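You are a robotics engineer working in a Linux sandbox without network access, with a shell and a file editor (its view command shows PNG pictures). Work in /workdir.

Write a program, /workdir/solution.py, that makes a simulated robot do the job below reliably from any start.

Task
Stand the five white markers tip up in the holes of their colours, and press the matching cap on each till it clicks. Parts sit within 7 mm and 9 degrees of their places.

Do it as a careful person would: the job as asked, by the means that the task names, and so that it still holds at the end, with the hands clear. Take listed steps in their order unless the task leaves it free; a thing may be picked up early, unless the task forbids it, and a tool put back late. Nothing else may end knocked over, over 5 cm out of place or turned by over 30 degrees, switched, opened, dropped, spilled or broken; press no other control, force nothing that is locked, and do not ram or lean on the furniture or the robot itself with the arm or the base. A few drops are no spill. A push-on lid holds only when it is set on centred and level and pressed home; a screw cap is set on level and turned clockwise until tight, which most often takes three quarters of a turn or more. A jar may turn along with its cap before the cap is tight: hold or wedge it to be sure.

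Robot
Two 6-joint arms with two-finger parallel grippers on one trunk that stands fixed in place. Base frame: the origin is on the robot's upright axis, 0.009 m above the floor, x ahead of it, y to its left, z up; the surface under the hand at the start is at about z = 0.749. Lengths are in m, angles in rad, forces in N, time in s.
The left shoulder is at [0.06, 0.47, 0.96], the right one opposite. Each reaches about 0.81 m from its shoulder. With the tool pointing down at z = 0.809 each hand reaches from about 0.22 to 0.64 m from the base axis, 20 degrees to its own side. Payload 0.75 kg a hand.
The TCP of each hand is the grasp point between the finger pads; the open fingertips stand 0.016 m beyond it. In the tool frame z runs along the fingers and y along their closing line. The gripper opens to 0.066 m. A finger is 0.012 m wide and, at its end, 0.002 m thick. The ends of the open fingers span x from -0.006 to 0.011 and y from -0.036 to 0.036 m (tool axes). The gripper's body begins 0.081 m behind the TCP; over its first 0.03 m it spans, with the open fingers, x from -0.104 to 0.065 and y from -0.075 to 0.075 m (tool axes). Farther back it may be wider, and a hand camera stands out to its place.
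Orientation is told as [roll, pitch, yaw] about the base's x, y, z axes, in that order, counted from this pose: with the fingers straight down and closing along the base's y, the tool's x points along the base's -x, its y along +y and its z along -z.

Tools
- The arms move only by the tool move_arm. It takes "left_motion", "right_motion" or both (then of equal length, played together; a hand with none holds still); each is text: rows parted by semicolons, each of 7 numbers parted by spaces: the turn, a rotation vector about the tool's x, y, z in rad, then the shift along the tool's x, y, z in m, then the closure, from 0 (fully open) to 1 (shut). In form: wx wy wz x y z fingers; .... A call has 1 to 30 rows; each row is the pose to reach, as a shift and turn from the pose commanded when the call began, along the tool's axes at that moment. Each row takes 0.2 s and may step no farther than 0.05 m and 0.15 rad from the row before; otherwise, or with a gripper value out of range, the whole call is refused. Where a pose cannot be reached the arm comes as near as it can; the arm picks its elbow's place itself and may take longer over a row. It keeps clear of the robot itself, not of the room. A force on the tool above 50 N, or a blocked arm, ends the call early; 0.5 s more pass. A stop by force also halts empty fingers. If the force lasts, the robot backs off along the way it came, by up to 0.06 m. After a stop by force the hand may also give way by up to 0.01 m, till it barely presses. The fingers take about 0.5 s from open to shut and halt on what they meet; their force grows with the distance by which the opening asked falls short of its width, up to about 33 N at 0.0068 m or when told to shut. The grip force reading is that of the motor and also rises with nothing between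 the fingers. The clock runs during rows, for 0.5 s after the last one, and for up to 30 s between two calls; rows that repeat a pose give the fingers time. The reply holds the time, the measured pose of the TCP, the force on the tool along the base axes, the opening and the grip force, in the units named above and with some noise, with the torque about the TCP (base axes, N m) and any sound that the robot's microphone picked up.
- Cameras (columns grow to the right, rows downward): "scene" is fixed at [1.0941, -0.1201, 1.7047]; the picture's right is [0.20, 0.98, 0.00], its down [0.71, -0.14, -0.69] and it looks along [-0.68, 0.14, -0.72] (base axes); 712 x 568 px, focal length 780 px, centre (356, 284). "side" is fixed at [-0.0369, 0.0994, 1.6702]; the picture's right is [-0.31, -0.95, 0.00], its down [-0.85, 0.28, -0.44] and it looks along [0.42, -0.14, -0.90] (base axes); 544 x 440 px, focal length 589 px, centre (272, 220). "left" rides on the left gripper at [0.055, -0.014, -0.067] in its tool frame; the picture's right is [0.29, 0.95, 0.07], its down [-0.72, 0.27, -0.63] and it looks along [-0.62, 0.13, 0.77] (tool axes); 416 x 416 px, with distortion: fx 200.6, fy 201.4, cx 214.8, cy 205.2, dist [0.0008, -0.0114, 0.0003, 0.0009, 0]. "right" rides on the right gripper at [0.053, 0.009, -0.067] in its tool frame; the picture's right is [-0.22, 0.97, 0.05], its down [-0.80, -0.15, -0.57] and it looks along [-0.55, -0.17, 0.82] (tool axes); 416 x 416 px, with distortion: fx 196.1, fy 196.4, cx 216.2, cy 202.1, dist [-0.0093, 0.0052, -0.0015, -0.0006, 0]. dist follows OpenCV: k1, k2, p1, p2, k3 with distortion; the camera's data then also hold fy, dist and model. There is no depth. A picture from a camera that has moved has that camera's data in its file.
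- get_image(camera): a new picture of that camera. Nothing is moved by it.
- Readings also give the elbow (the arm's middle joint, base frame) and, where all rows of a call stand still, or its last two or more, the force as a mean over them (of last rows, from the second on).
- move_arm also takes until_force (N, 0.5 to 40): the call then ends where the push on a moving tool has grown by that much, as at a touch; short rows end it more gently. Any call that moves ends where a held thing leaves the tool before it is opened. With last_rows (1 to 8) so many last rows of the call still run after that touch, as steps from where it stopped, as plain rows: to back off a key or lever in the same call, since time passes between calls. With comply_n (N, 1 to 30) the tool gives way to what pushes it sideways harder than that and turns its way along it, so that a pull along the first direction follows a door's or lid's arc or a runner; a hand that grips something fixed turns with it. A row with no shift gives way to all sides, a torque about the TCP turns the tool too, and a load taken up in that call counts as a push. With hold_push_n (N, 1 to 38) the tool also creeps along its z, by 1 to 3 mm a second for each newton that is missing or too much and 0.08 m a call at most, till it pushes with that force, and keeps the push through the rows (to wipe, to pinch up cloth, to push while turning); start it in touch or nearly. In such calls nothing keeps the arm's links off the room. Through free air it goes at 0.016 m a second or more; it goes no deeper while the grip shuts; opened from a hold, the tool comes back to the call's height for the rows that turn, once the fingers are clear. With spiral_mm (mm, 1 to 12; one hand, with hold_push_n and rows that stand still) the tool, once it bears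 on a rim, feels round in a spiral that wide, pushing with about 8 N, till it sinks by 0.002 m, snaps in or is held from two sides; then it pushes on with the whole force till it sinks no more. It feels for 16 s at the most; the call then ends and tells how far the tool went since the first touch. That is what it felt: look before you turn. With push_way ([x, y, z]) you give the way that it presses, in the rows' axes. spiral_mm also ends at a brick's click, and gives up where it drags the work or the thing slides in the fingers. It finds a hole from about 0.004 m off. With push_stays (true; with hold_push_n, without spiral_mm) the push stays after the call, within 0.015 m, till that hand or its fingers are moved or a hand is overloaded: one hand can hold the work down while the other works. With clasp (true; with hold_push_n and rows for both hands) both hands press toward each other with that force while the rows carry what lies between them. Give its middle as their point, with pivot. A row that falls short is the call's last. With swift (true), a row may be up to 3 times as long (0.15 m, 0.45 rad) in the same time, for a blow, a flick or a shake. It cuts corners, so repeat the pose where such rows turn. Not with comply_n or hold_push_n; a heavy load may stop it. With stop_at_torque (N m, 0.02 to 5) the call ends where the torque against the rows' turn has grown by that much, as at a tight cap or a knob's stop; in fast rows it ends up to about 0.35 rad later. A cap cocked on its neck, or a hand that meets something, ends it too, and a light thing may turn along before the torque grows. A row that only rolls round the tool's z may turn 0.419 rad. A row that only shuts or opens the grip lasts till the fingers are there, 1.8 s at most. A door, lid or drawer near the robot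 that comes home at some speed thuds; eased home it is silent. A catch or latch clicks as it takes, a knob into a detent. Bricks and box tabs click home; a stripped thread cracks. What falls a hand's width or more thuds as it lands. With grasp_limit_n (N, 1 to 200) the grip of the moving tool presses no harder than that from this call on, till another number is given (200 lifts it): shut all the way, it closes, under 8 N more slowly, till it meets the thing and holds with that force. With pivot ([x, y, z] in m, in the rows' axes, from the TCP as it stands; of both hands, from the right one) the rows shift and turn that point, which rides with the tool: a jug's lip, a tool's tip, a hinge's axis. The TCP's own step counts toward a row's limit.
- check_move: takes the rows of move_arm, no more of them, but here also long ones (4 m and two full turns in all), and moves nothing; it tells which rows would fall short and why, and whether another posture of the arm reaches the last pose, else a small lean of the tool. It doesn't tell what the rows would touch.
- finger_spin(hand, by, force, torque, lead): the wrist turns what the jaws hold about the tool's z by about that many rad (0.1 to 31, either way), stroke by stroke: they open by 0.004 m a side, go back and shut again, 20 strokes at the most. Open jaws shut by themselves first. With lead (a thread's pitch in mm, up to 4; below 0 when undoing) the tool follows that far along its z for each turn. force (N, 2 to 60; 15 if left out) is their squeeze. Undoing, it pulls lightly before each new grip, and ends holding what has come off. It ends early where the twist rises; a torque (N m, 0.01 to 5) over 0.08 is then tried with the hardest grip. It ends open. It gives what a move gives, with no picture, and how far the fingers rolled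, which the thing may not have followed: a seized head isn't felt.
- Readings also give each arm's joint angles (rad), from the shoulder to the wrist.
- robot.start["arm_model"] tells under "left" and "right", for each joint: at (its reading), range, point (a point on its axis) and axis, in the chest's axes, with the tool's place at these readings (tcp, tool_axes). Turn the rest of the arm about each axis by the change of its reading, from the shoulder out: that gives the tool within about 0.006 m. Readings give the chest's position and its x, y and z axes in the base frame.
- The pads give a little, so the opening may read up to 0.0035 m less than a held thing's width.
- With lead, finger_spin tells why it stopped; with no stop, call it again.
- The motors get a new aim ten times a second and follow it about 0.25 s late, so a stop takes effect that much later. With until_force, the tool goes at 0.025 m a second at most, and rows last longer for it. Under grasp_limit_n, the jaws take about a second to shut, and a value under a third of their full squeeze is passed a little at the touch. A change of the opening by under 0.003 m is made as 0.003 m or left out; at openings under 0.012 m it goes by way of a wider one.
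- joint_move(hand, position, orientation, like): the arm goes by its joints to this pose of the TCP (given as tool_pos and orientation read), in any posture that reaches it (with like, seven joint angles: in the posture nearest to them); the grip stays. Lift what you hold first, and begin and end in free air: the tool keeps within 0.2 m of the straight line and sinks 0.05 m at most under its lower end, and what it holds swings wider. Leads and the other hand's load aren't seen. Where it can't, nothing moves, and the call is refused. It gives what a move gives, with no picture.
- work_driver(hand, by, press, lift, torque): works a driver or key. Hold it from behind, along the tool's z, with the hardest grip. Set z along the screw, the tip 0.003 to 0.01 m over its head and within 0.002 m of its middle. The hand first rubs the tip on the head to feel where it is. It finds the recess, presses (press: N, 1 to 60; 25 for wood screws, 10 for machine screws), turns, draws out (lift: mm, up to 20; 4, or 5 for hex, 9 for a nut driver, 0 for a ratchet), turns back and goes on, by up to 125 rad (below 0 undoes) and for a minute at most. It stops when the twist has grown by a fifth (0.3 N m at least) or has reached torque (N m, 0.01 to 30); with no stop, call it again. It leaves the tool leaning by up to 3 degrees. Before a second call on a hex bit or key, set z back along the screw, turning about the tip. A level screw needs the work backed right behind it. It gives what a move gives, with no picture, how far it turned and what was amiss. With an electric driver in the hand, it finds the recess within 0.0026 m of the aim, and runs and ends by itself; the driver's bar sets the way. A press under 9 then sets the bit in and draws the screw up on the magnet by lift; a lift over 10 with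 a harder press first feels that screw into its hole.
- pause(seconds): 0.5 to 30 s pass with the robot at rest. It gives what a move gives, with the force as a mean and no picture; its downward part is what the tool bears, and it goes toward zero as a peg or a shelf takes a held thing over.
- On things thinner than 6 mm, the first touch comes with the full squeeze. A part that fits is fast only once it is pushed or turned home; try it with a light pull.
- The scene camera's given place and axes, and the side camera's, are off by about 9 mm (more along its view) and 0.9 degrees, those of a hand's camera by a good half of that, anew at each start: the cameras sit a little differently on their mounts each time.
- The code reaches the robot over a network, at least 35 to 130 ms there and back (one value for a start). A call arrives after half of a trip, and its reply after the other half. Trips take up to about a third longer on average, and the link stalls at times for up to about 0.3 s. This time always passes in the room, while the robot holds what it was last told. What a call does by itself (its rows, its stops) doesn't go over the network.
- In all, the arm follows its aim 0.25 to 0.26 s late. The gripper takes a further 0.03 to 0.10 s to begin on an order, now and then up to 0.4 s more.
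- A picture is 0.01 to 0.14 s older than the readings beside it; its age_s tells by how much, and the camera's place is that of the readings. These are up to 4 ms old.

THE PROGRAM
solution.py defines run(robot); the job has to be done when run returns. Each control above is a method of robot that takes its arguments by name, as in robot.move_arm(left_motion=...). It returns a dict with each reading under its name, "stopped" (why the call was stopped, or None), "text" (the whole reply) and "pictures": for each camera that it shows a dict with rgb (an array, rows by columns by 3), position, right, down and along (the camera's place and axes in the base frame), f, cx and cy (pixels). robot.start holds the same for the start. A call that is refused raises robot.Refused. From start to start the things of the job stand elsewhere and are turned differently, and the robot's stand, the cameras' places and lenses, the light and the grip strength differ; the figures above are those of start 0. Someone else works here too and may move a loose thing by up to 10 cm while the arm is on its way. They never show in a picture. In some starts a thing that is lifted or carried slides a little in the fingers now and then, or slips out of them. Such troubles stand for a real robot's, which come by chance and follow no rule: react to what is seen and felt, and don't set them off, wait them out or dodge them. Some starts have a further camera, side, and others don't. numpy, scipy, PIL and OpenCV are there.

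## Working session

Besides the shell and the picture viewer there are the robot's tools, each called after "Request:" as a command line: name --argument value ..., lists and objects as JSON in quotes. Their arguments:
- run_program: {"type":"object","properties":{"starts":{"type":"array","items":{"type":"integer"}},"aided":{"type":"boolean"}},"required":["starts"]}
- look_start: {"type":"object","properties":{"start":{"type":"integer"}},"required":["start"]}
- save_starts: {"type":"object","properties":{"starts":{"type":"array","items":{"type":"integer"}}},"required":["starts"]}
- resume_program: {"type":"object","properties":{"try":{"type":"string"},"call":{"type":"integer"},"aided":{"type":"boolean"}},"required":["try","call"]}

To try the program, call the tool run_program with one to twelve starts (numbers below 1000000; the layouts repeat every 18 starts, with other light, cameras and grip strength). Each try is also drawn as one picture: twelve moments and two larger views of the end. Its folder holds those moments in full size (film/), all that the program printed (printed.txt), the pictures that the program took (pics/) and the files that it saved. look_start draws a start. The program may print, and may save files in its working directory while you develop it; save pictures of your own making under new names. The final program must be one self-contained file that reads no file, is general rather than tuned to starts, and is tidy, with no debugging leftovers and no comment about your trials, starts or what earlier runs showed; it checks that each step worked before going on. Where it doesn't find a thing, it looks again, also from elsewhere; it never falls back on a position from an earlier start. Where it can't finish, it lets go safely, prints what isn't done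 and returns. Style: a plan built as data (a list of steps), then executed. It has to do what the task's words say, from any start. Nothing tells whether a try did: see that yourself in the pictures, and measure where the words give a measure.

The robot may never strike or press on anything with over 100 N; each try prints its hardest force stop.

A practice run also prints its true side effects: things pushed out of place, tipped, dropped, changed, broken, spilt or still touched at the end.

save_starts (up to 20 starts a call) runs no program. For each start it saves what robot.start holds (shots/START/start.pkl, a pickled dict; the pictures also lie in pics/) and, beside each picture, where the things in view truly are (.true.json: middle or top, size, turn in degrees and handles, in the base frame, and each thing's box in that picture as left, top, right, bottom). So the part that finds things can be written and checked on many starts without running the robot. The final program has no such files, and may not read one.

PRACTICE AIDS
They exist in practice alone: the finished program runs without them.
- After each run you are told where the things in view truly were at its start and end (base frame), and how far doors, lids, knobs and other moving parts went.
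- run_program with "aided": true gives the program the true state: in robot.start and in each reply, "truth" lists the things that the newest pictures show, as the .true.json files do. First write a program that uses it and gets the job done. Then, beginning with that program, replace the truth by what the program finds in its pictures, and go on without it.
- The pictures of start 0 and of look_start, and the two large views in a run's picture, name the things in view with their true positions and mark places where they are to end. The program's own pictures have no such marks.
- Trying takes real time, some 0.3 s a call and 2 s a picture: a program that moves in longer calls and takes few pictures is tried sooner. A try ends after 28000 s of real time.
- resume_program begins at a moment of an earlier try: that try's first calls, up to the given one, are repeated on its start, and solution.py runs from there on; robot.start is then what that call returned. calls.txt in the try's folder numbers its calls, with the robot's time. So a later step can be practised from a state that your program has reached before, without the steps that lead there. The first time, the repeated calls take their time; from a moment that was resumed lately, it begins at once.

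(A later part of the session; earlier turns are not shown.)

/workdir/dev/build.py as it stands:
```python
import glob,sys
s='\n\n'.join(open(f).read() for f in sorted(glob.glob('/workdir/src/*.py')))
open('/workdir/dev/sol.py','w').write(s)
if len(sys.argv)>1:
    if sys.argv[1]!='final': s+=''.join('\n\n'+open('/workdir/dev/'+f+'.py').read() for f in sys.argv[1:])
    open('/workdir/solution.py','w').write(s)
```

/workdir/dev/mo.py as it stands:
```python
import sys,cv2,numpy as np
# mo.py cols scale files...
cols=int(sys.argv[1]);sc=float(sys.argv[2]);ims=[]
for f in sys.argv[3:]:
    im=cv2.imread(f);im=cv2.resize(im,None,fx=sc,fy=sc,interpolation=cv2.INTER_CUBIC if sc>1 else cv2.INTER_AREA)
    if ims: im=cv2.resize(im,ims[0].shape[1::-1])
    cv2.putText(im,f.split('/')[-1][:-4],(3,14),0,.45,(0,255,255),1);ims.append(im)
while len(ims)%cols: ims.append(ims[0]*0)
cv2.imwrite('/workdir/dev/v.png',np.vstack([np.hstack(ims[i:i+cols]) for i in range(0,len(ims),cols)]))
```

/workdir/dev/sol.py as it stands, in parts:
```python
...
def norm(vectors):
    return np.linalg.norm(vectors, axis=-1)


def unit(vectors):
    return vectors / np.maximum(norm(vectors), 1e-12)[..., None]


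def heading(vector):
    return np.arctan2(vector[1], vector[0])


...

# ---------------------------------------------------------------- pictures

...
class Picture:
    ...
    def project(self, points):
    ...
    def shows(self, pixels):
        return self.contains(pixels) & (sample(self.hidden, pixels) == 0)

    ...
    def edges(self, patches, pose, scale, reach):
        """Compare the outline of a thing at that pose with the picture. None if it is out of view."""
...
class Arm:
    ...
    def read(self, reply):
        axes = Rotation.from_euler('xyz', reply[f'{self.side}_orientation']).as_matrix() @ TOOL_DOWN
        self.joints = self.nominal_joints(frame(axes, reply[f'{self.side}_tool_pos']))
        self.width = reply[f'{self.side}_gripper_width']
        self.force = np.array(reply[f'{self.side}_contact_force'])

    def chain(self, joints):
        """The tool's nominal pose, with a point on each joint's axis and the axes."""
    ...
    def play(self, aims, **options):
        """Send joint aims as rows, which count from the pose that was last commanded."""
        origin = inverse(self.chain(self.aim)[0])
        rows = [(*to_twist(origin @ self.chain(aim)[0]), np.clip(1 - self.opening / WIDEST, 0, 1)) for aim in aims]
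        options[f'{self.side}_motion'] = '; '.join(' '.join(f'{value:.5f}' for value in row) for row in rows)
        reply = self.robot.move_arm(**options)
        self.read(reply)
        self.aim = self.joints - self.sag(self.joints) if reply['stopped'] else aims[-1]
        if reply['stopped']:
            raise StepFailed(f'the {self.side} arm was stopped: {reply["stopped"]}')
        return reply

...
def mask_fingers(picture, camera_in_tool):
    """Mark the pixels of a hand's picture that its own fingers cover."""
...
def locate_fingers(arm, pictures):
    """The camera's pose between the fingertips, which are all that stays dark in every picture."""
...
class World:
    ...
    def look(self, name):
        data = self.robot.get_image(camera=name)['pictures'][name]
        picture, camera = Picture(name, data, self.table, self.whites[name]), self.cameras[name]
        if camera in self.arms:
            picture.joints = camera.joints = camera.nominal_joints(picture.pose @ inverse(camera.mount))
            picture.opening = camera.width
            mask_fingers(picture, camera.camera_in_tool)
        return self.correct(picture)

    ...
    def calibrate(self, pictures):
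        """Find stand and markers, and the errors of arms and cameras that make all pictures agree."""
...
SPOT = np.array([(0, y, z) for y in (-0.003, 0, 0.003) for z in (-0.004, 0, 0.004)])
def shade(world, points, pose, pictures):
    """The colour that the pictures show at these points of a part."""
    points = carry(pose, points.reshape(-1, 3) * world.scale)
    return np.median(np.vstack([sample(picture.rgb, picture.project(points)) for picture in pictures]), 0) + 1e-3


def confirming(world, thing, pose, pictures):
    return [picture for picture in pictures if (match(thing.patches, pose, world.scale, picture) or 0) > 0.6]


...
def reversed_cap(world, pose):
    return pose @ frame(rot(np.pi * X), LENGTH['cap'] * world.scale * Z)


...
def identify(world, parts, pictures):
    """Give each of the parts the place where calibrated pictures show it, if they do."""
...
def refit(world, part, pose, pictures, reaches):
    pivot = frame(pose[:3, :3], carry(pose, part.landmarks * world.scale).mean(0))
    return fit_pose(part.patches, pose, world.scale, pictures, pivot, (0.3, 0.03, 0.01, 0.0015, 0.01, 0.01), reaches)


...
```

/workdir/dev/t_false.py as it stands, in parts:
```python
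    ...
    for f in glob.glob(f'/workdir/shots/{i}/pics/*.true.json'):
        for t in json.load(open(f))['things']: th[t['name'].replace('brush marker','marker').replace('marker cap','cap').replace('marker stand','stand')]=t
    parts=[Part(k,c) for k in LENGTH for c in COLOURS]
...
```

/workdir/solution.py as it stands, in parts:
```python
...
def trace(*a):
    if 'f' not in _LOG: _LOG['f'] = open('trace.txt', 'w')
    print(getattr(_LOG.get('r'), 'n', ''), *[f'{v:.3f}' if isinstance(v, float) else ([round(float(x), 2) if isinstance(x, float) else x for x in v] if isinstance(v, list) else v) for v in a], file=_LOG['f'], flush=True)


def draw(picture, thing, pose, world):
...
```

```bash
cd /workdir; cut -c1-190 runs/009_start0/trace.txt | head -150
```

```text
59 identify red marker [0.89, 0.47]
59 identify orange marker [0.88, 0.65]
59 identify green marker [0.9, 0.47, 0.58]
59 identify blue marker [0.94, 0.4]
59 identify purple marker [0.91, 0.37, 0.43]
59 identify red cap [0.86, 0.05, -0.28, -0.5, -0.27, 0]
59 mouth 2.117
59 identify orange cap [0.96, -0.12, 0.24, -0.05, 0, 0.09]
59 mouth 0.125
59 identify green cap [0.89, -0.63]
59 mouth -0.448
59 identify blue cap [0.97, 0.07, 0.17, -0.05, -0.78, -0.24]
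59 mouth 0.522
59 identify purple cap [0.83, -0.3, -0.38, -0.31, 0.14, 0.19]
59 mouth 1.397
59 plan red marker 0.747 left Hold(at=0.052, tilt=0.42, roll=0, turn=0, opening=0.024)
62 take red marker [ 0.6 -0.2 -0.4] 0.879
65 take red marker [-0.4  0.3  0. ] 0.898
67 gripped 0.014 [-3.1  4.3  9.4] [ 2.   2.9 10. ]
69 load 0.014 [51.3  0.1 32. ] [-52.4  -0.1 -23.3] 0.908
72 load 0.014 [51.3 -0.  32. ] [-52.4  -0.  -23.2] 0.823
72 hole [ 0.3 -0.2  0.2] 0.841
75 load 0.014 [51.6 -0.1 31.2] [-52.6   0.  -22.7] 0.745
75 hole [ 0.3 -0.1  0.2] 0.832
77 down [-0.9  0.2 -5.8] [-2.6  3.3  2.5]
78 down [ -0.4  -0.2 -15.4] [-3.4  3.1  2.9]
79 down [  0.8  -0.4 -25.2] [-1.6  3.5  2.8]
84 plan orange marker 0.280 right Hold(at=0.052, tilt=0.42, roll=0, turn=0, opening=0.024)
88 take orange marker [ 0.2  0.5 -0.1] 0.913
90 take orange marker [-0.3 -0.2  0.2] 0.874
92 gripped 0.014 [-0.6  1.2  3.1] [ 2.2  1.  11. ]
94 load 0.014 [50.4  0.1 33. ] [-52.2   0.1 -23.5] 0.921
97 load 0.014 [50.4  0.1 33. ] [-52.2   0.  -23.6] 0.827
97 hole [ 0.4  0.5 -0.2] 0.887
100 load 0.014 [51.2  0.3 31.1] [-52.8  -0.2 -22.2] 0.798
100 hole [ 0.3  0.4 -0.5] 0.864
109 down [ 1.4  1.9 -0.2] [0.7 4.  9.9]
114 down [3.6 4.7 0.1] [ 2.8  5.1 13. ]
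119 down [5.4 6.1 0.3] [-2.3 -5.8 23.3]
126 plan green marker 0.952 left Hold(at=0.052, tilt=0.42, roll=0, turn=0, opening=0.024)
130 take green marker [-0.1 -0.   0.2] 0.896
132 take green marker [0.3 0.  0.1] 0.906
134 gripped 0.014 [-2.2  1.2  2.7] [ 1.9  1.6 11.5]
137 load 0.014 [50.6 -0.3 33. ] [-52.4   0.4 -23.2] 0.908
139 load 0.014 [50.3 -0.2 33.9] [-52.1   0.2 -23.9] 0.793
139 hole [ 1.2 -0.   0.2] 0.852
145 load 0.014 [50.2 -0.2 33.9] [-52.1   0.2 -23.9] 0.777
145 hole [1.  0.1 0.4] 0.837
151 down [-0.6 -0.9 -4.8] [-3.1  3.7  2.4]
152 down [ -0.4  -0.6 -15.8] [-0.7  4.3  2.8]
153 down [ -0.9  -0.4 -25.2] [-1.5  4.1  1.8]
158 plan blue marker 0.448 left Hold(at=0.052, tilt=0.42, roll=-0.1, turn=0, opening=0.024)
160 take blue marker [-0.  -0.1 -0.7] 0.929
162 take blue marker [-0.1  0.3 -0.2] 0.906
164 gripped 0.014 [1.1 1.1 2.9] [ 2.9  0.5 12. ]
166 load 0.014 [51.8  0.3 33.7] [-52.4   0.  -23.2] 0.883
168 load 0.014 [51.9 -0.1 33.7] [-52.3  -0.1 -23.4] 0.887
168 hole [ 1.   0.4 -0.1] 0.830
171 load 0.014 [51.9 -0.1 33.6] [-52.4  -0.1 -23.3] 0.801
171 hole [0.6 0.3 0.3] 0.848
177 down [ 0.8 -0.6 -2. ] [-4.2  6.6  5. ]
178 down [ -0.4   0.5 -17.5] [-2.   3.3  1.4]
179 down [ -0.4   0.4 -26.4] [-2.6  3.4  2.8]
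184 plan purple marker 0.591 right Hold(at=0.052, tilt=0.42, roll=0.1, turn=0, opening=0.024)
188 take purple marker [-0.5  0.3 -0.3] 0.908
190 take purple marker [ 0.3 -0.3  0.1] 0.866
192 gripped 0.014 [-0.9 -1.9  6.8] [ 1.7 -1.7 10.8]
195 load 0.014 [51.4  0.3 32.6] [-52.4  -0.2 -23.1] 0.892
198 load 0.014 [51.7  0.5 31.6] [-52.7  -0.3 -22.5] 0.815
198 hole [ 0.1  0.3 -0.3] 0.777
204 load 0.014 [51.7  0.3 31.7] [-52.7  -0.3 -22.5] 0.738
204 hole [-0.3  0.2 -0.4] 0.728
206 down [-0.3  0.6 -4.3] [-1.9 -5.4  1.9]
207 down [  0.1   0.2 -14.7] [-1.7 -4.6  1.8]
208 down [ -0.2  -0.3 -25.7] [-2.5 -2.9  2.3]
213 plan red cap 0.077 right Hold(at=0.019, tilt=0.15, roll=0, turn=0, opening=0.024)
215 take red cap [0.2 0.7 0.1] 1.000
219 take red cap [-0.1  0.1  0.6] 1.000
224 gripped 0.014 [-0.4 -0.6  1.6] [ 1.  -1.5  9.1]
226 load 0.014 [21.8  0.3 11.3] [-56.8  -0.2  -7.3] 1.000
229 load 0.014 [22.2  0.5 10.3] [-57.   -0.4  -6. ] 0.847
229 lean [  0.   -0.2 -40. ] [ 0.3 -0.1 57.3] [0.96]
235 load 0.014 [22.2  0.5 10.3] [-56.9  -0.3  -6.5] 0.864
235 lean [ -0.1  -0.3 -40.4] [ 1.1  0.2 57.3] [0.96, 0.91]
246 load 0.014 [19.9  0.5  9.5] [-57.3   0.    0.6] 0.519
247 press 8 [-1.   0.8 13.5] [-0.  -0.7 57.3] [-0.9 -3.9  2.5] [-1.9 10.3 -4.4 -0.4 -1.5 -6.9] []
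248 press 5 [-0.9  1.6 13.5] [-0.5 -0.6 57.3] [-2.5 -5.7  6.5] [-1.2 14.8 -9.  12.  -0.7 -8.4] []
249 press 2 [-0.4  1.7 13.6] [-0.8 -0.7 57.3] [-2.6 -6.3  7.2] [-1.5 15.5 -2.5  8.9 -4.9 -1.8] []
250 press -1 [-0.4  2.5 13.3] [-0.8 -1.  57.3] [-2.9 -7.   9.2] [-1.2 20.  -3.9 11.8 -2.7 -4.7] []
251 press -4 [-0.1  3.4 13.3] [-1.1 -1.2 57.3] [-2.8 -6.5 10.6] [-1.4 20.2  3.3 11.4 -3.6 -0.3] []
252 press -7 [-0.1  4.8 13.7] [-1.3 -1.4 57.3] [-2.4 -6.7 12.6] [-1.7 22.1  8.2 13.6 -2.5  1.4] []
253 press -10 [-0.   4.9 13.7] [-1.8 -1.6 57.2] [-2.9 -4.4 14.4] [ -2.7  22.1  12.1  17.3 -10.4   2.2] []
254 press -13 [-0.1  5.4 13.6] [-2.  -1.6 57.2] [-3.1 -7.2 16.1] [-2.4 28.5  7.5 20.9 -8.5  3.4] []
255 press -16 [ 0.2  5.7 13.5] [-2.1 -1.7 57.2] [-3.1 -8.5 17.9] [-1.9 33.6  5.2 23.1 -8.   3.8] []
256 press -19 [ 0.4  7.4 13.7] [-2.4 -1.9 57.2] [-3.8 -6.7 16.1] [ -3.6  27.6  25.2  17.1 -11.4  14.8] []
257 press -22 [ 0.1  7.5 13.7] [-2.5 -2.1 57.2] [-3.4 -1.9 16.4] [ -3.4  36.6  15.   22.7 -11.2   9.3] []
258 press -25 [ 0.   7.6 13.7] [-2.5 -2.1 57.2] [-2.5 -0.7 16.4] [ -3.6  44.2   9.9  21.4 -10.6  11.6] []
259 press -28 [-0.   7.5 13.5] [-2.6 -2.5 57.2] [-2.  -0.8 17.4] [ -3.4  51.6   1.9  25.  -11.9   3.7] []
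260 press -31 [-0.1  7.5 13.4] [-2.9 -2.9 57.1] [-1.1  2.2 16.5] [ -2.4  59.2 -10.   39.  -14.1 -12.2] []
261 press -34 [-0.   7.5 13.5] [-2.9 -3.  57.1] [-0.7  0.3 16.8] [ -2.4  67.3 -16.2  38.4 -13.8 -11.6] []
262 press -37 [-0.1  7.3 13.5] [-3.  -3.3 57.1] [-0.8  1.4 16.2] [ -1.9  77.3 -28.3  43.2 -14.2 -19.7] []
271 plan orange cap 1.000 left Hold(at=0.019, tilt=0.42, roll=0, turn=0, opening=0.024)
275 take orange cap [ 0.2 -0.1  0.4] 1.000
277 take orange cap [0.2 0.1 0.3] 1.000
279 gripped 0.014 [-3.5  1.3  2.5] [ 2.   0.7 11.7]
281 load 0.014 [19.6  0.1 21.1] [-51.5  -0.  -25.2] 1.000
283 load 0.014 [20.2 -0.1 19.9] [-52.3   0.1 -23.4] 0.882
283 lean [  0.    0.  -40.7] [ 0.   0.  57.3] [0.0]
285 load 0.014 [20.7 -0.3 19.1] [-52.8   0.4 -22.2] 0.882
285 lean [  0.    0.  -40.7] [ 0.   0.  57.3] [0.0, 0.0]
293 load 0.014 [21.3 -0.5 17.4] [-54.4   0.6 -18.1] 0.885
294 press 8 [-0.2 -0.2  6.4] [ 0.6  0.2 57.3] [-0.4 -0.1  2. ] [-1.8  0.6  0.5  5.9  9.2 -0.2] []
295 press 5 [-0.1  2.   1.1] [ 0.2 -0.5 57.3] [-0.3  1.2  2. ] [-0.7 -7.5 -1.5  1.6 -2.7 -1.2] []
296 press 2 [-0.3  1.4 -0.2] [ 0.3 -0.4 57.3] [-1.8  3.4  1.6] [-0.8 -1.9 -1.9  3.7  1.9 -5.5] []
297 press -1 [-0.1  0.7 -2.5] [ 0.5 -0.  57.3] [-1.4  3.1  2.1] [-1.6  0.4 -0.4  6.4  5.8 -3.5] []
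298 press -4 [-0.4  0.6 -6.1] [ 0.5 -0.1 57.3] [-2.5  3.5  1.9] [-0.9 -1.2  0.5  7.5  5.1 -3.4] []
299 press -7 [-0.1  0.5 -9.9] [ 0.4 -0.1 57.3] [-2.1  3.6  2.8] [-1.2 -4.4  1.6  4.8  4.  -1.6] []
300 press -10 [  0.4   0.8 -10.5] [-0.1 -0.  57.3] [ 0.  -0.2  1.9] [-1.  -1.4 -1.  -1.7 -2.1  2.5] []
301 press -13 [  0.1   1.5 -14.4] [ 0.2 -0.2 57.3] [-1.6  3.6  1.4] [-1.4 -1.4 -1.7  2.   0.4 -2.2] []
302 press -16 [ -0.1   1.6 -18.4] [ 0.2 -0.5 57.3] [-1.5  4.2  2.2] [-0.1 -5.   1.   5.8 -2.7 -6.8] []
303 press -19 [  0.1   0.2 -19.5] [-0.1  0.  57.3] [-0.6  0.9  2. ] [ 0.  -2.  -0.4 -2.6 -2.   3.8] []
304 press -22 [ -0.1   0.3 -22.7] [-0.   0.1 57.3] [0.  1.3 2. ] [ 0.3 -1.7 -0.5 -0.7 -1.4  4.2] []
305 press -25 [ -0.1   0.2 -25.5] [ 0.  -0.1 57.3] [-1.2  2.9  2.4] [-1.1  0.6 -4.3 -7.1  2.9  3.8] []
306 press -28 [ -0.5   0.9 -28.7] [ 0.1 -0.1 57.3] [-1.   2.9  1.5] [-0.1  0.8 -4.3 -1.8  0.9  1.1] []
307 press -31 [ -0.4   0.9 -32.1] [ 0.2 -0.4 57.3] [-2.   3.3  2. ] [ 0.  -0.5 -1.4  3.   1.1 -6.9] []
308 press -34 [ -0.9   1.4 -35.6] [ 0.3 -0.4 57.3] [-2.1  4.2  2. ] [ 0.5 -0.3 -2.   6.4  1.6 -7.4] []
309 press -37 [ -0.5   0.9 -38.3] [ 0.3 -0.3 57.3] [-1.7  2.3  1.2] [-0.7  0.6 -3.9  0.   3.8 -2.6] []
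314 plan green cap 0.773 right Hold(at=0.019, tilt=0.3, roll=0, turn=0, opening=0.024)
317 take green cap [-0.3  1.1  0. ] 1.000
323 take green cap [-0.1 -0.2  0.1] 1.000
329 gripped 0.014 [-2.1 -4.2  2.3] [ 1.   1.9 15.8]
333 load 0.014 [19.3  0.3 20.9] [-55.5  -0.2 -14.1] 1.000
335 load 0.014 [19.7  0.3 21.8] [-53.8  -0.3 -19.6] 0.898
335 lean [ -0.1   1.2 -39.2] [-0.7  0.1 57.3] [0.93]
341 load 0.014 [19.9  0.2 22.2] [-52.6   0.3 -22.8] 0.656
341 lean [ -0.1   1.4 -39.3] [-0.6  0.  57.3] [0.95, 0.9]
357 load 0.014 [19.5  0.1 22. ] [-53.6  -0.  -20.2] 0.898
358 press 8 [ 0.1 -2.4 15.5] [ 0.7 -0.3 57.3] [-0.3  0.9  1.5] [  4.6  27.  -16.7 -15.4  11.6  12.2] []
359 press 5 [-0.  -2.7 11. ] [ 0.8 -0.  57.3] [-1.7 -6.4  1.1] [  4.5  24.8 -16.4 -16.7  11.4  16.9] []
360 press 2 [ 0.3 -2.2 10.7] [ 0.6 -0.1 57.3] [-2.8 -5.7  2.5] [  4.3  27.7 -13.7 -17.9   9.2  19.8] []
361 press -1 [ 0.9 -1.3 10.6] [ 0.3 -0.6 57.3] [-1.7 -5.9  4.4] [  4.2  30.2 -13.7  -9.7   8.6  11.6] []
362 press -4 [ 1.2 -0.8 10.5] [-0.  -0.9 57.3] [-1.4 -4.2  4.8] [  4.3  34.8 -16.5  -3.    8.7   4.2] []
363 press -7 [ 1.6  0.2 10.2] [-0.3 -1.  57.3] [-1.3 -4.3  7.1] [  3.6  35.9 -11.8  -1.7   5.8   7.2] []
364 press -10 [ 1.8  1.2 10.2] [-0.6 -1.4 57.3] [-0.5 -5.3  7.9] [  3.1  38.9 -11.3   3.6   5.1   2.4] []
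365 press -13 [ 2.   2.2 10.1] [-1.  -1.4 57.3] [-1.3 -4.1  9.7] [ 1.8 41.  -9.6  9.4  2.1  4.1] []
366 press -16 [ 1.9  3.  10.1] [-1.3 -1.4 57.3] [-2.1 -5.4 12.4] [ 0.5 43.4 -7.1 10.8 -1.4  6.8] []
367 press -19 [ 2.   3.7 10.1] [-1.5 -1.4 57.3] [-1.9 -2.8 13.2] [ 0.2 48.6 -9.1 15.  -0.5  9.1] []
368 press -22 [ 2.3  4.3 10.2] [-1.6 -1.5 57.3] [-3.  -3.7 15.2] [ 0.4 53.2 -8.4 15.1 -0.7 12.1] []
369 press -25 [ 2.6  4.7 10.3] [-1.7 -1.6 57.3] [-3.5 -4.9 16.6] [ 0.7 58.8 -9.5 15.3  0.4 15.2] []
370 press -28 [ 3.   5.3 10.2] [-2.1 -1.8 57.2] [-4.3 -5.6 18.4] [ 0.3 61.8 -9.5 20.9 -1.9 12.9] []
```

View /workdir/runs/009_start0/film.png

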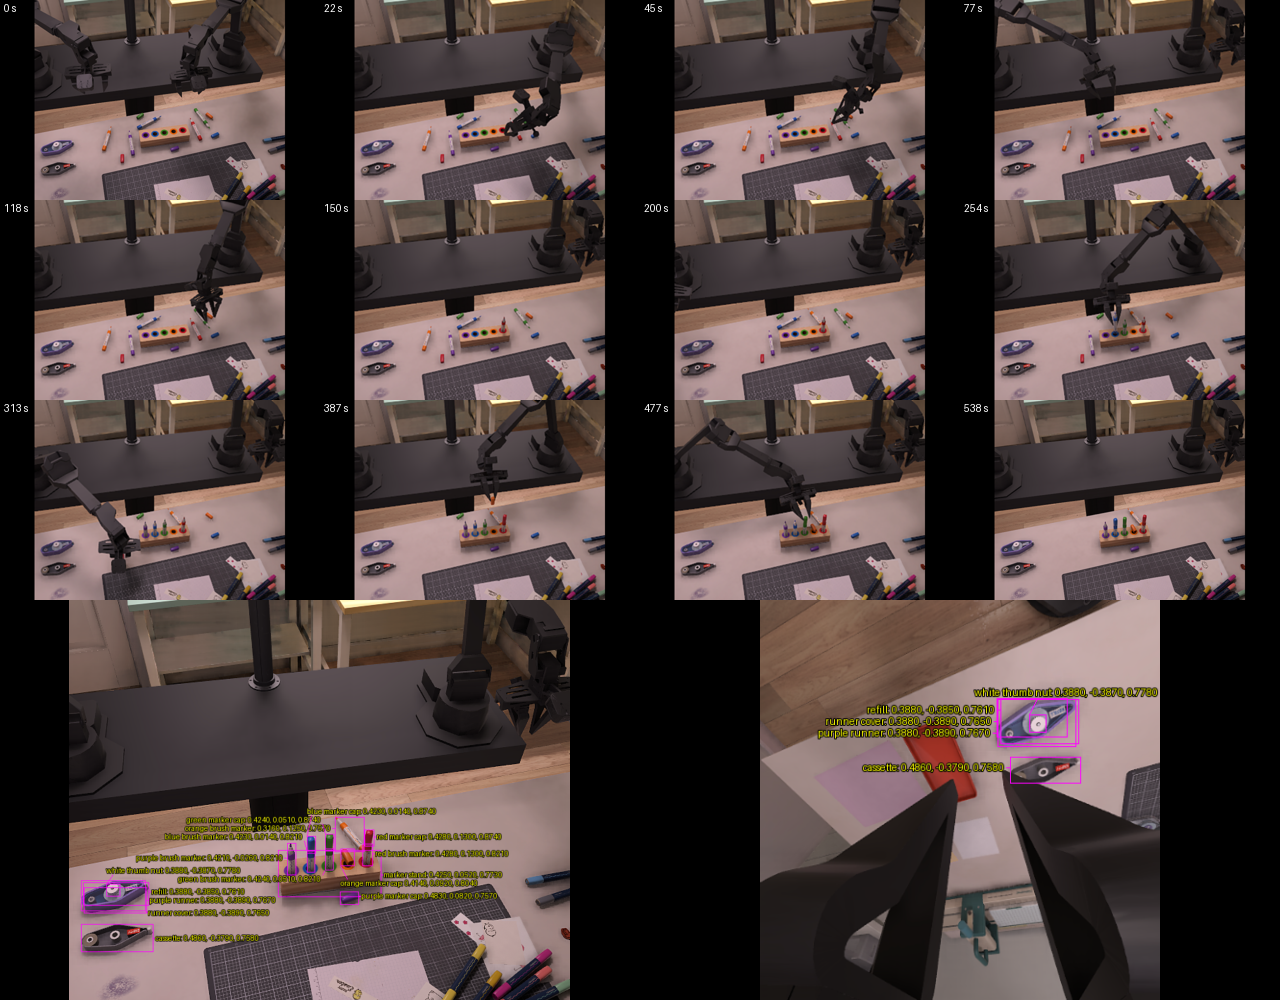

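```bash
cd /workdir && cut -c1-170 runs/009_start0/trace.txt | tail -n +151; cd runs/009_start0; rm -f ../../dev/v.png; python ../../dev/mo.py 4 0.5 d0100_orange_marker.jpg d0100_stand.jpg d0235_red_marker.jpg d0246_red_cap.jpg d0341_green_marker.jpg d0357_green_cap.jpg $(ls pics/*left.png pics/*right.png | sort | tail -3 | head -2)
```

```text
371 press -31 [ 3.4  6.5 10.5] [-2.1 -2.  57.2] [-4.2 -7.  19.4] [ 0.5 65.2 -5.1 18.2 -1.5 18.5] []
372 press -34 [ 3.5  7.2 10.3] [-2.3 -2.1 57.2] [-5.8 -9.8 21.8] [-0.1 68.8 -3.7 17.7 -3.3 21.6] []
373 press -37 [ 4.   7.6 10. ] [-2.4 -2.2 57.2] [ -6.3 -10.3  23.1] [ 0.3 73.  -3.8 18.8 -3.4 23.7] []
382 plan blue cap 0.900 left Hold(at=0.019, tilt=0.3, roll=0, turn=0, opening=0.024)
386 take blue cap [ 0.1 -0.2  0.2] 1.000
388 take blue cap [ 0.   0.  -0.2] 1.000
393 gripped 0.014 [ 4.5 -3.2  0.3] [ 2.1  0.4 11.5]
395 load 0.014 [20.5 -0.1 19.6] [-53.5   0.4 -20.4] 0.980
397 load 0.014 [21.   0.1 18.1] [-53.6  -0.3 -20.2] 0.882
397 lean [ -0.    0.4 -38.1] [-1.3  0.1 57.3] [0.96]
401 load 0.014 [21.   0.  17.4] [-54.6  -1.  -17.5] 0.961
401 lean [  0.1   0.9 -38.1] [-1.4 -0.1 57.3] [0.96, 0.89]
408 load 0.014 [20.7  0.  17.1] [-55.3  -0.7 -15.1] 0.925
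409 press 8 [-0.2 -1.1 10.6] [ 0.1  0.3 57.3] [ 0.3 -0.1  3.1] [ 1.2  3.   5.9  7.1 -1.4 -4.6] []
410 press 5 [ 0.4 -2.2 10.6] [-0.5  0.3 57.3] [-1.   2.8  7. ] [ 1.2  5.7  4.4 -5.5 -3.1 -2.9] []
411 press 2 [ 0.9 -2.8 10.7] [-0.8  0.4 57.3] [-0.7  0.2  8.9] [ 1.1  9.9  4.4 -9.3 -4.  -3.8] []
412 press -1 [ 1.  -3.6 10.6] [-1.1  0.3 57.3] [-1.8  2.5 10.8] [  1.7  13.8   4.8 -12.9  -5.1  -8.6] []
413 press -4 [ 1.2 -4.  10.6] [-1.4  0.5 57.3] [-1.   2.2 13.9] [  1.8  18.8   2.3 -18.6  -6.6  -4.8] []
414 press -7 [ 1.8 -4.3 10.4] [-1.7  0.5 57.3] [-3.5  4.5 15.8] [  1.3  22.9   1.  -23.8  -8.2  -6.1] []
415 press -10 [ 2.9 -5.8 10.5] [-1.9  0.7 57.3] [-5.   6.8 17. ] [  0.1  25.8   6.5 -24.   -6.6 -11.4] []
416 press -13 [ 3.1 -6.2 10.6] [-2.1  1.1 57.3] [-4.7  5.3 18.7] [  0.2  30.8   5.4 -26.6  -8.4  -6.8] []
417 press -16 [ 3.1 -6.1 10.6] [-2.1  1.  57.3] [-6.   7.5 22.5] [  0.2  37.2   4.2 -24.6  -9.  -13.6] []
418 press -19 [ 3.5 -6.4 10.5] [-2.4  1.  57.2] [-7.1  9.8 24.5] [  0.4  40.9   5.9 -24.4 -12.2 -19.6] []
419 press -22 [ 3.4 -6.6 10.5] [-2.7  1.  57.2] [-7.7 11.1 26.2] [  1.5  45.2   5.2 -25.7 -16.6 -21.3] []
420 press -25 [ 3.8 -6.9 10.5] [-2.9  1.  57.2] [-8.6 13.3 29.6] [  1.7  48.8   7.5 -24.7 -20.5 -26.8] []
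421 press -28 [ 4.2 -7.2 10.5] [-3.1  1.2 57.2] [-9.2 14.5 29.9] [  1.1  54.8   5.1 -27.6 -20.  -26.8] []
422 press -31 [ 4.8 -7.6 10.6] [-3.3  1.3 57.2] [-10.   15.   32.5] [  0.8  58.8   5.3 -30.3 -22.6 -27.5] []
427 plan purple cap -0.810 left Hold(at=0.019, tilt=0.15, roll=0, turn=0, opening=0.024)
```

View /workdir/dev/v.png

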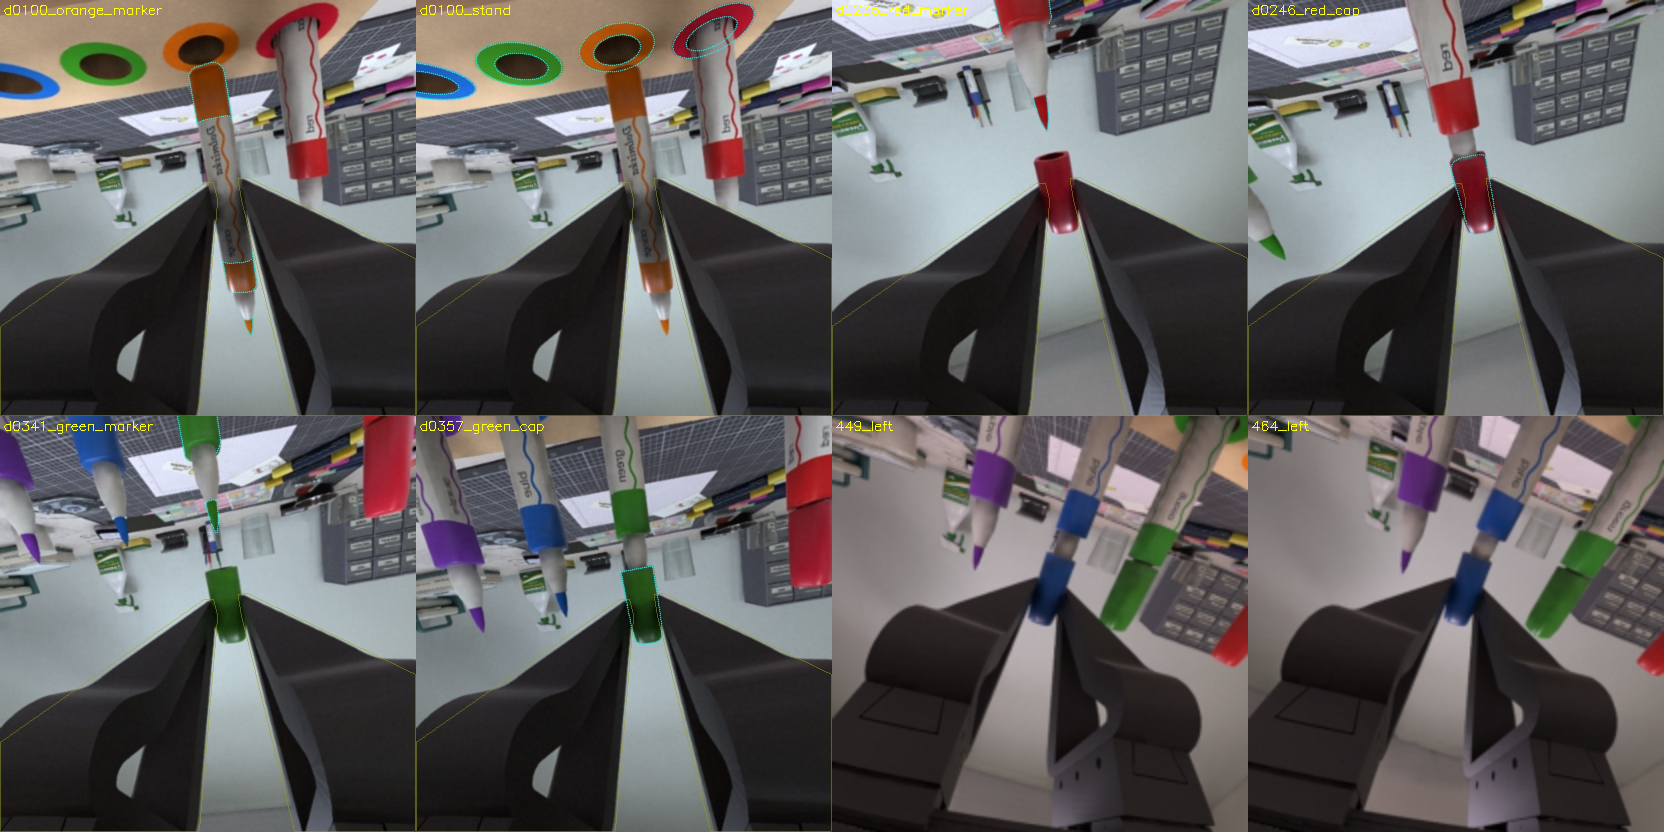

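```bash
cd /workdir
cat > dev/replay.py <<'E'
import sys,pickle,glob,os; sys.path.insert(0,'/workdir/dev')
import sol
from sol import *
np.set_printoptions(precision=1,suppress=True,linewidth=220,legacy='1.25')
def load(folder):
    f=open(folder+'/rec.pkl','rb');S=pickle.load(f);L=[]
    while True:
        try: L.append(pickle.load(f))
        except Exception: break
    pics=sorted((p for p in glob.glob(folder+'/pics/*.png') if not os.path.basename(p).startswith('000')),key=lambda p:int(os.path.basename(p).split('_')[0]))
    for e,p in zip([e for e in L if e[0]=='get_image'],pics):
        assert e[1]['camera'] in p;e[2]['file']=p
    return S,L
class Replay:
    class Refused(Exception): pass
    def __init__(s,folder): s.start,s.L=load(folder);s.n=0
    def reply(s,i):
        name,kw,r=s.L[i]
        if name=='get_image':
            c=kw['camera'];r=dict(r);r['pictures']={c:dict(r['pictures'][c],rgb=cv2.imread(r['file'])[...,::-1].copy())}
        return r
    def get_image(s,camera):
        while s.L[s.n][0]!='get_image' or s.L[s.n][1]['camera']!=camera: s.n+=1
        s.n+=1;return s.reply(s.n-1)
    def move_arm(s,**kw):
        if s.L[s.n][0]=='move_arm': s.n+=1
        return next(e[2] for e in s.L[s.n-1::-1] if e[0]=='move_arm')
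def at(w,n):
    """state after call n (1-based); returns the picture if that call was one"""
    r=w.robot;last=next(e[2] for e in r.L[n-1::-1] if e[0]=='move_arm')
    for a in w.arms: a.read(last)
    r.n=n-1
    if r.L[n-1][0]=='get_image': return w.look(r.L[n-1][1]['camera'])
def surveyed(folder):
    r=Replay(folder);w=World(r);N=int(open(folder+'/trace.txt').readline().split()[0])
    P=[p for p in (at(w,n) for n in range(1,N+1)) if p]
    for a in w.arms:
        Q=[p for p in P if p.camera==a.side];a.camera_in_tool=locate_fingers(a,Q)
        for p in Q: mask_fingers(p,a.camera_in_tool)
    w.calibrate(P);return w,P
sol.trace=lambda *a:None
sol.draw=lambda *a:None
E
cat > dev/t_k.py <<'E'
from replay import *
import re
r=Replay('/workdir/runs/009_start0');w=World(r);D=[]
for l in open('/workdir/runs/009_start0/trace.txt'):
    if ' press ' in l:
        n=int(l.split()[0]);d=np.array(re.findall(r'\[(.*?)\]',l)[3].split(),float);at(w,n);a=w.arms['right_motion' in r.L[n-1][1]]
        t,P,A=a.chain(a.joints);tau=-np.cross(A,t[:3,3]+t[:3,2]*.011-P)@a.force
        D.append([d,tau])
        if n in(254,258,262,366,373,414,418,422): print(n,d,tau,a.force,r.L[n-1][2][a.side+'_moment'],a.joints)
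E
python dev/build.py; cd dev; python t_k.py
```

```text
254 [-2.4 28.5  7.5 20.9 -8.5  3.4] [ 0.8 10.6  5.3  1.8 -3.  -0. ] [-3.1 -7.2 16.1] [-0.03, -0.06, -0.02] [ 1.3  1.2  0.9 -2.   1.1  2.1]
258 [ -3.6  44.2   9.9  21.4 -10.6  11.6] [-1.3 11.2  6.2  2.5 -2.  -0. ] [-2.5 -0.7 16.4] [-0.1, 0.08, 0.07] [ 1.3  1.2  0.9 -2.   1.1  2.1]
262 [ -1.9  77.3 -28.3  43.2 -14.2 -19.7] [-1.  11.3  6.4  2.6 -1.8 -0. ] [-0.8  1.4 16.2] [-0.09, -0.04, 0.03] [ 1.3  1.2  0.9 -2.   1.1  2.2]
366 [ 0.5 43.4 -7.1 10.8 -1.4  6.8] [ 0.9  7.2  3.1  1.3 -2.  -0. ] [-2.1 -5.4 12.4] [0.04, 0.04, 0.09] [ 1.2  0.8  1.3 -1.5  1.   2. ]
373 [ 0.3 73.  -3.8 18.8 -3.4 23.7] [ 0.5 13.5  5.6  2.4 -3.6 -0. ] [ -6.3 -10.3  23.1] [-0.08, 0.01, -0.03] [ 1.2  0.9  1.3 -1.6  1.   2. ]
414 [  1.3  22.9   1.  -23.8  -8.2  -6.1] [-0.2  8.2  3.3 -1.6 -2.6  0. ] [-3.5  4.5 15.8] [0.03, 0.11, -0.04] [-1.2  0.8  1.5  1.6  1.1 -2.2]
418 [  0.4  40.9   5.9 -24.4 -12.2 -19.6] [-0.6 12.5  4.3 -2.1 -4.5  0. ] [-7.1  9.8 24.5] [0.15, 0.17, 0.02] [-1.2  0.8  1.5  1.6  1.2 -2.2]
422 [  0.8  58.8   5.3 -30.3 -22.6 -27.5] [-1.3 16.4  5.2 -2.6 -6.4 -0. ] [-10.   15.   32.5] [0.26, 0.12, 0.07] [-1.2  0.8  1.5  1.6  1.2 -2.3]
```

```bash
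cd /workdir && echo "59 x" > runs/008_start0/trace.txt; echo "62 x" > runs/008_start13/trace.txt; cat > dev/t_mouth.py <<'E'
from replay import *
tiles={1:[],-1:[]};V={1:[],-1:[]}
for f in sys.argv[1:]:
    w,P=surveyed('/workdir/runs/'+f);identify(w,w.parts,P);T={t['name']:t for t in w.robot.start['truth']}
    for c,cap in w.caps.items():
        if c+' marker cap' not in T: continue
        pose=cap.pose;ok=np.cos(heading(pose[:3,2])-np.radians(T[c+' marker cap']['yaw']))>0
        if not ok: pose=reversed_cap(w,pose);print('WRONG',f,c)
        for p in confirming(w,cap,pose,P):
            for sg,end in((1,pose),(-1,reversed_cap(w,pose))):
                s=p.eye-end[:3,3];size=-unit(s)@end[:3,2]*.011*p.lens[0,0]/norm(s)
                if size>3.5 and p.shows(p.project(end[None,:3,3])).all():
                    d=shade(w,np.zeros(3),end,[p]).max()/shade(w,SPOT+.017*Z,end,[p]).max();V[sg].append((round(size,1),round(float(d),2)))
                    u=p.project(end[:3,3]);t=cv2.resize(cv2.getRectSubPix(np.clip(p.rgb[...,::-1]*230,0,255).astype(np.uint8),(32,32),tuple(map(float,u))),None,fx=3,fy=3)
                    cv2.putText(t,'%.1f %.2f'%(size,d),(1,12),0,.45,(0,0,0));tiles[sg].append(t)
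for k in V: print(k,sorted(V[k]))
rows=[]
for k in tiles:
    t=tiles[k][:32];t+=[t[0]*0]*(32-len(t));rows+=[np.hstack(t[:16]),np.hstack(t[16:])]
cv2.imwrite('/workdir/dev/v.png',np.vstack(rows))
E
rm -f dev/v.png; cd dev; time python t_mouth.py 009_start0 008_start13
```

```text
WRONG 008_start13 red
WRONG 008_start13 orange
WRONG 008_start13 green
WRONG 008_start13 blue
WRONG 008_start13 purple
1 [(3.5, 0.5), (3.7, 0.31), (3.8, 0.39), (3.8, 0.42), (4.0, 0.34), (4.0, 0.66), (4.1, 0.81), (4.2, 0.11), (4.3, 0.25), (4.5, 0.15), (4.6, 0.31), (4.6, 0.32), (4.7, 0.53), (5.0, 0.63), (5.1, 0.4), (5.7, 0.22), (5.7, 0.26), (5.7, 0.53), (6.4, 0.12), (7.9, 0.6), (8.9, 0.54), (9.1, 0.62)]
-1 [(3.5, 0.62), (3.5, 0.66), (3.7, 0.42), (3.7, 0.47), (3.7, 0.62), (3.7, 0.7), (3.7, 152.79), (4.0, 0.44), (4.1, 0.18), (4.3, 0.21), (4.3, 0.42), (4.3, 0.66), (4.3, 0.69), (4.5, 0.12), (4.5, 0.39), (5.0, 0.37), (5.1, 0.52), (5.3, 0.58), (5.5, 0.6), (5.6, 0.53), (8.4, 0.23)]
real	0m23.467s
user	0m23.680s
sys	0m1.295s
```

View /workdir/dev/v.png

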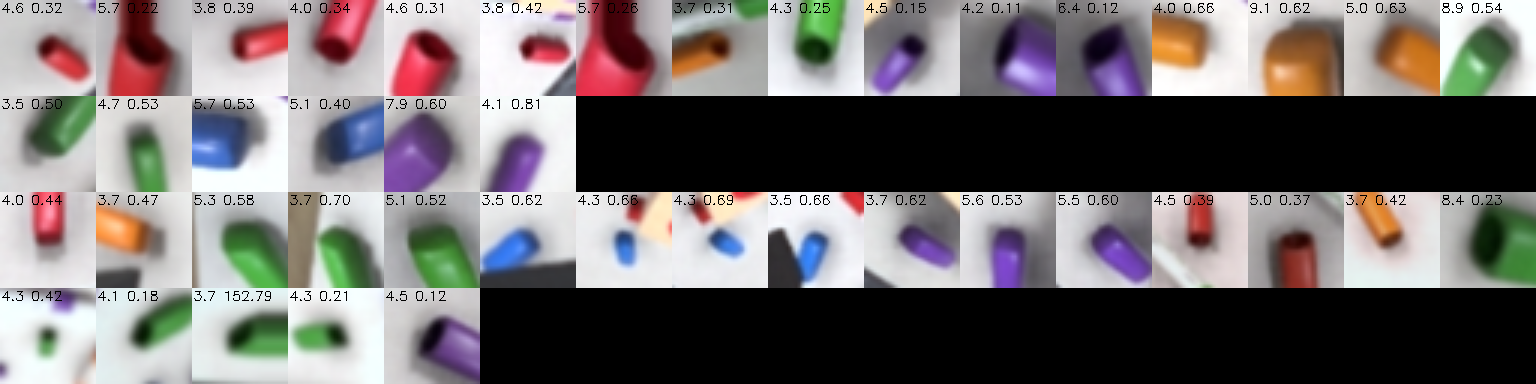

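```bash
cd /workdir && cat > dev/t_taper.py <<'E'
from replay import *
def misfit(w,cap,pose,p):
    pose=refit(w,cap,pose,[p],(3,2,2));e=p.edges(cap.patches,pose,w.scale,2);m=e.misses-np.median(e.misses)
    return np.minimum(m**2,1).mean(),len(m)
for f in sys.argv[1:]:
    w,P=surveyed('/workdir/runs/'+f);identify(w,w.parts,P)
    for c,cap in w.caps.items():
        Q=confirming(w,cap,cap.pose,P)
        for l in open('/workdir/runs/'+f+'/trace.txt'):
            if 'take '+cap.name in l: Q.append(at(w,int(l.split()[0])))
        o=[]
        for p in Q:
            (a,n),(b,_)=misfit(w,cap,cap.pose,p),misfit(w,cap,reversed_cap(w,cap.pose),p);o.append((n,round(float((b-a)*n),1)))
        print(c,sorted(o))
E
cd dev; python t_taper.py 009_start0 008_start13
```

```text
red [(20, 0.6), (25, 1.1), (25, 1.7), (25, 2.5), (26, 0.7), (26, 0.8), (30, 1.0), (30, 1.4), (32, 2.1), (34, 1.6), (34, 1.8), (35, 0.1), (35, 4.2), (37, 3.4), (39, 4.1), (39, 5.1), (41, 6.2), (52, 1.8), (56, 5.2), (68, 11.5), (91, 20.4)]
orange [(18, -0.5), (19, 0.0), (21, -0.3), (23, 0.3), (27, 1.1), (30, -1.0), (30, 1.7), (32, 3.1), (35, 0.8), (38, -0.9), (47, 4.9), (54, 5.2), (61, 8.7), (82, 16.8)]
green [(17, 0.3), (20, 0.8), (23, 1.2), (24, -1.2), (25, 2.0), (29, -0.7), (29, 3.4), (30, -0.2), (32, -0.2), (40, -2.3), (43, -0.8), (51, -0.6), (52, 2.6), (54, 7.7), (55, 3.0), (64, 10.4), (68, 9.0), (80, -2.0), (87, 22.6)]
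blue [(11, 0.1), (14, 0.6), (15, -0.7), (15, -0.6), (22, -0.1), (23, 0.9), (25, -0.1), (27, -0.3), (30, -0.4), (34, -2.4), (35, -1.4), (37, 1.3), (39, -0.3), (40, 6.4), (45, 1.0), (62, 9.3), (83, 19.7)]
purple [(23, -0.0), (23, 0.9), (25, -0.5), (27, -0.4), (29, -0.8), (31, -0.1), (32, 0.1), (33, -1.0), (34, 1.1), (35, 4.6), (37, -0.2), (40, 3.8), (41, 0.5), (48, 8.7)]
red [(24, 0.7), (25, 0.4), (27, 0.1), (35, 2.0), (37, 2.7), (41, 1.0)]
orange [(13, -0.5), (19, -0.6), (25, -0.9), (25, -0.0), (26, 1.3), (31, 0.1), (43, 0.5), (43, 0.9), (46, 0.5), (52, 1.0)]
green [(9, 0.3), (18, 1.6), (22, -0.8), (26, 0.4), (28, 1.3), (32, -2.5), (38, 1.8), (40, -0.6), (49, -1.2), (49, 7.4)]
blue [(14, -1.1), (15, 0.6), (25, 1.4), (30, 2.1), (32, 1.8), (35, 3.9), (38, -0.4), (45, 2.3), (49, -0.1), (50, -2.3), (81, 17.3)]
purple [(13, -0.2), (25, 0.1), (29, 0.1), (29, 1.8), (32, 0.7), (34, 0.3), (39, -0.5), (43, 2.0), (46, -3.8), (54, -4.8), (69, 7.6)]
```

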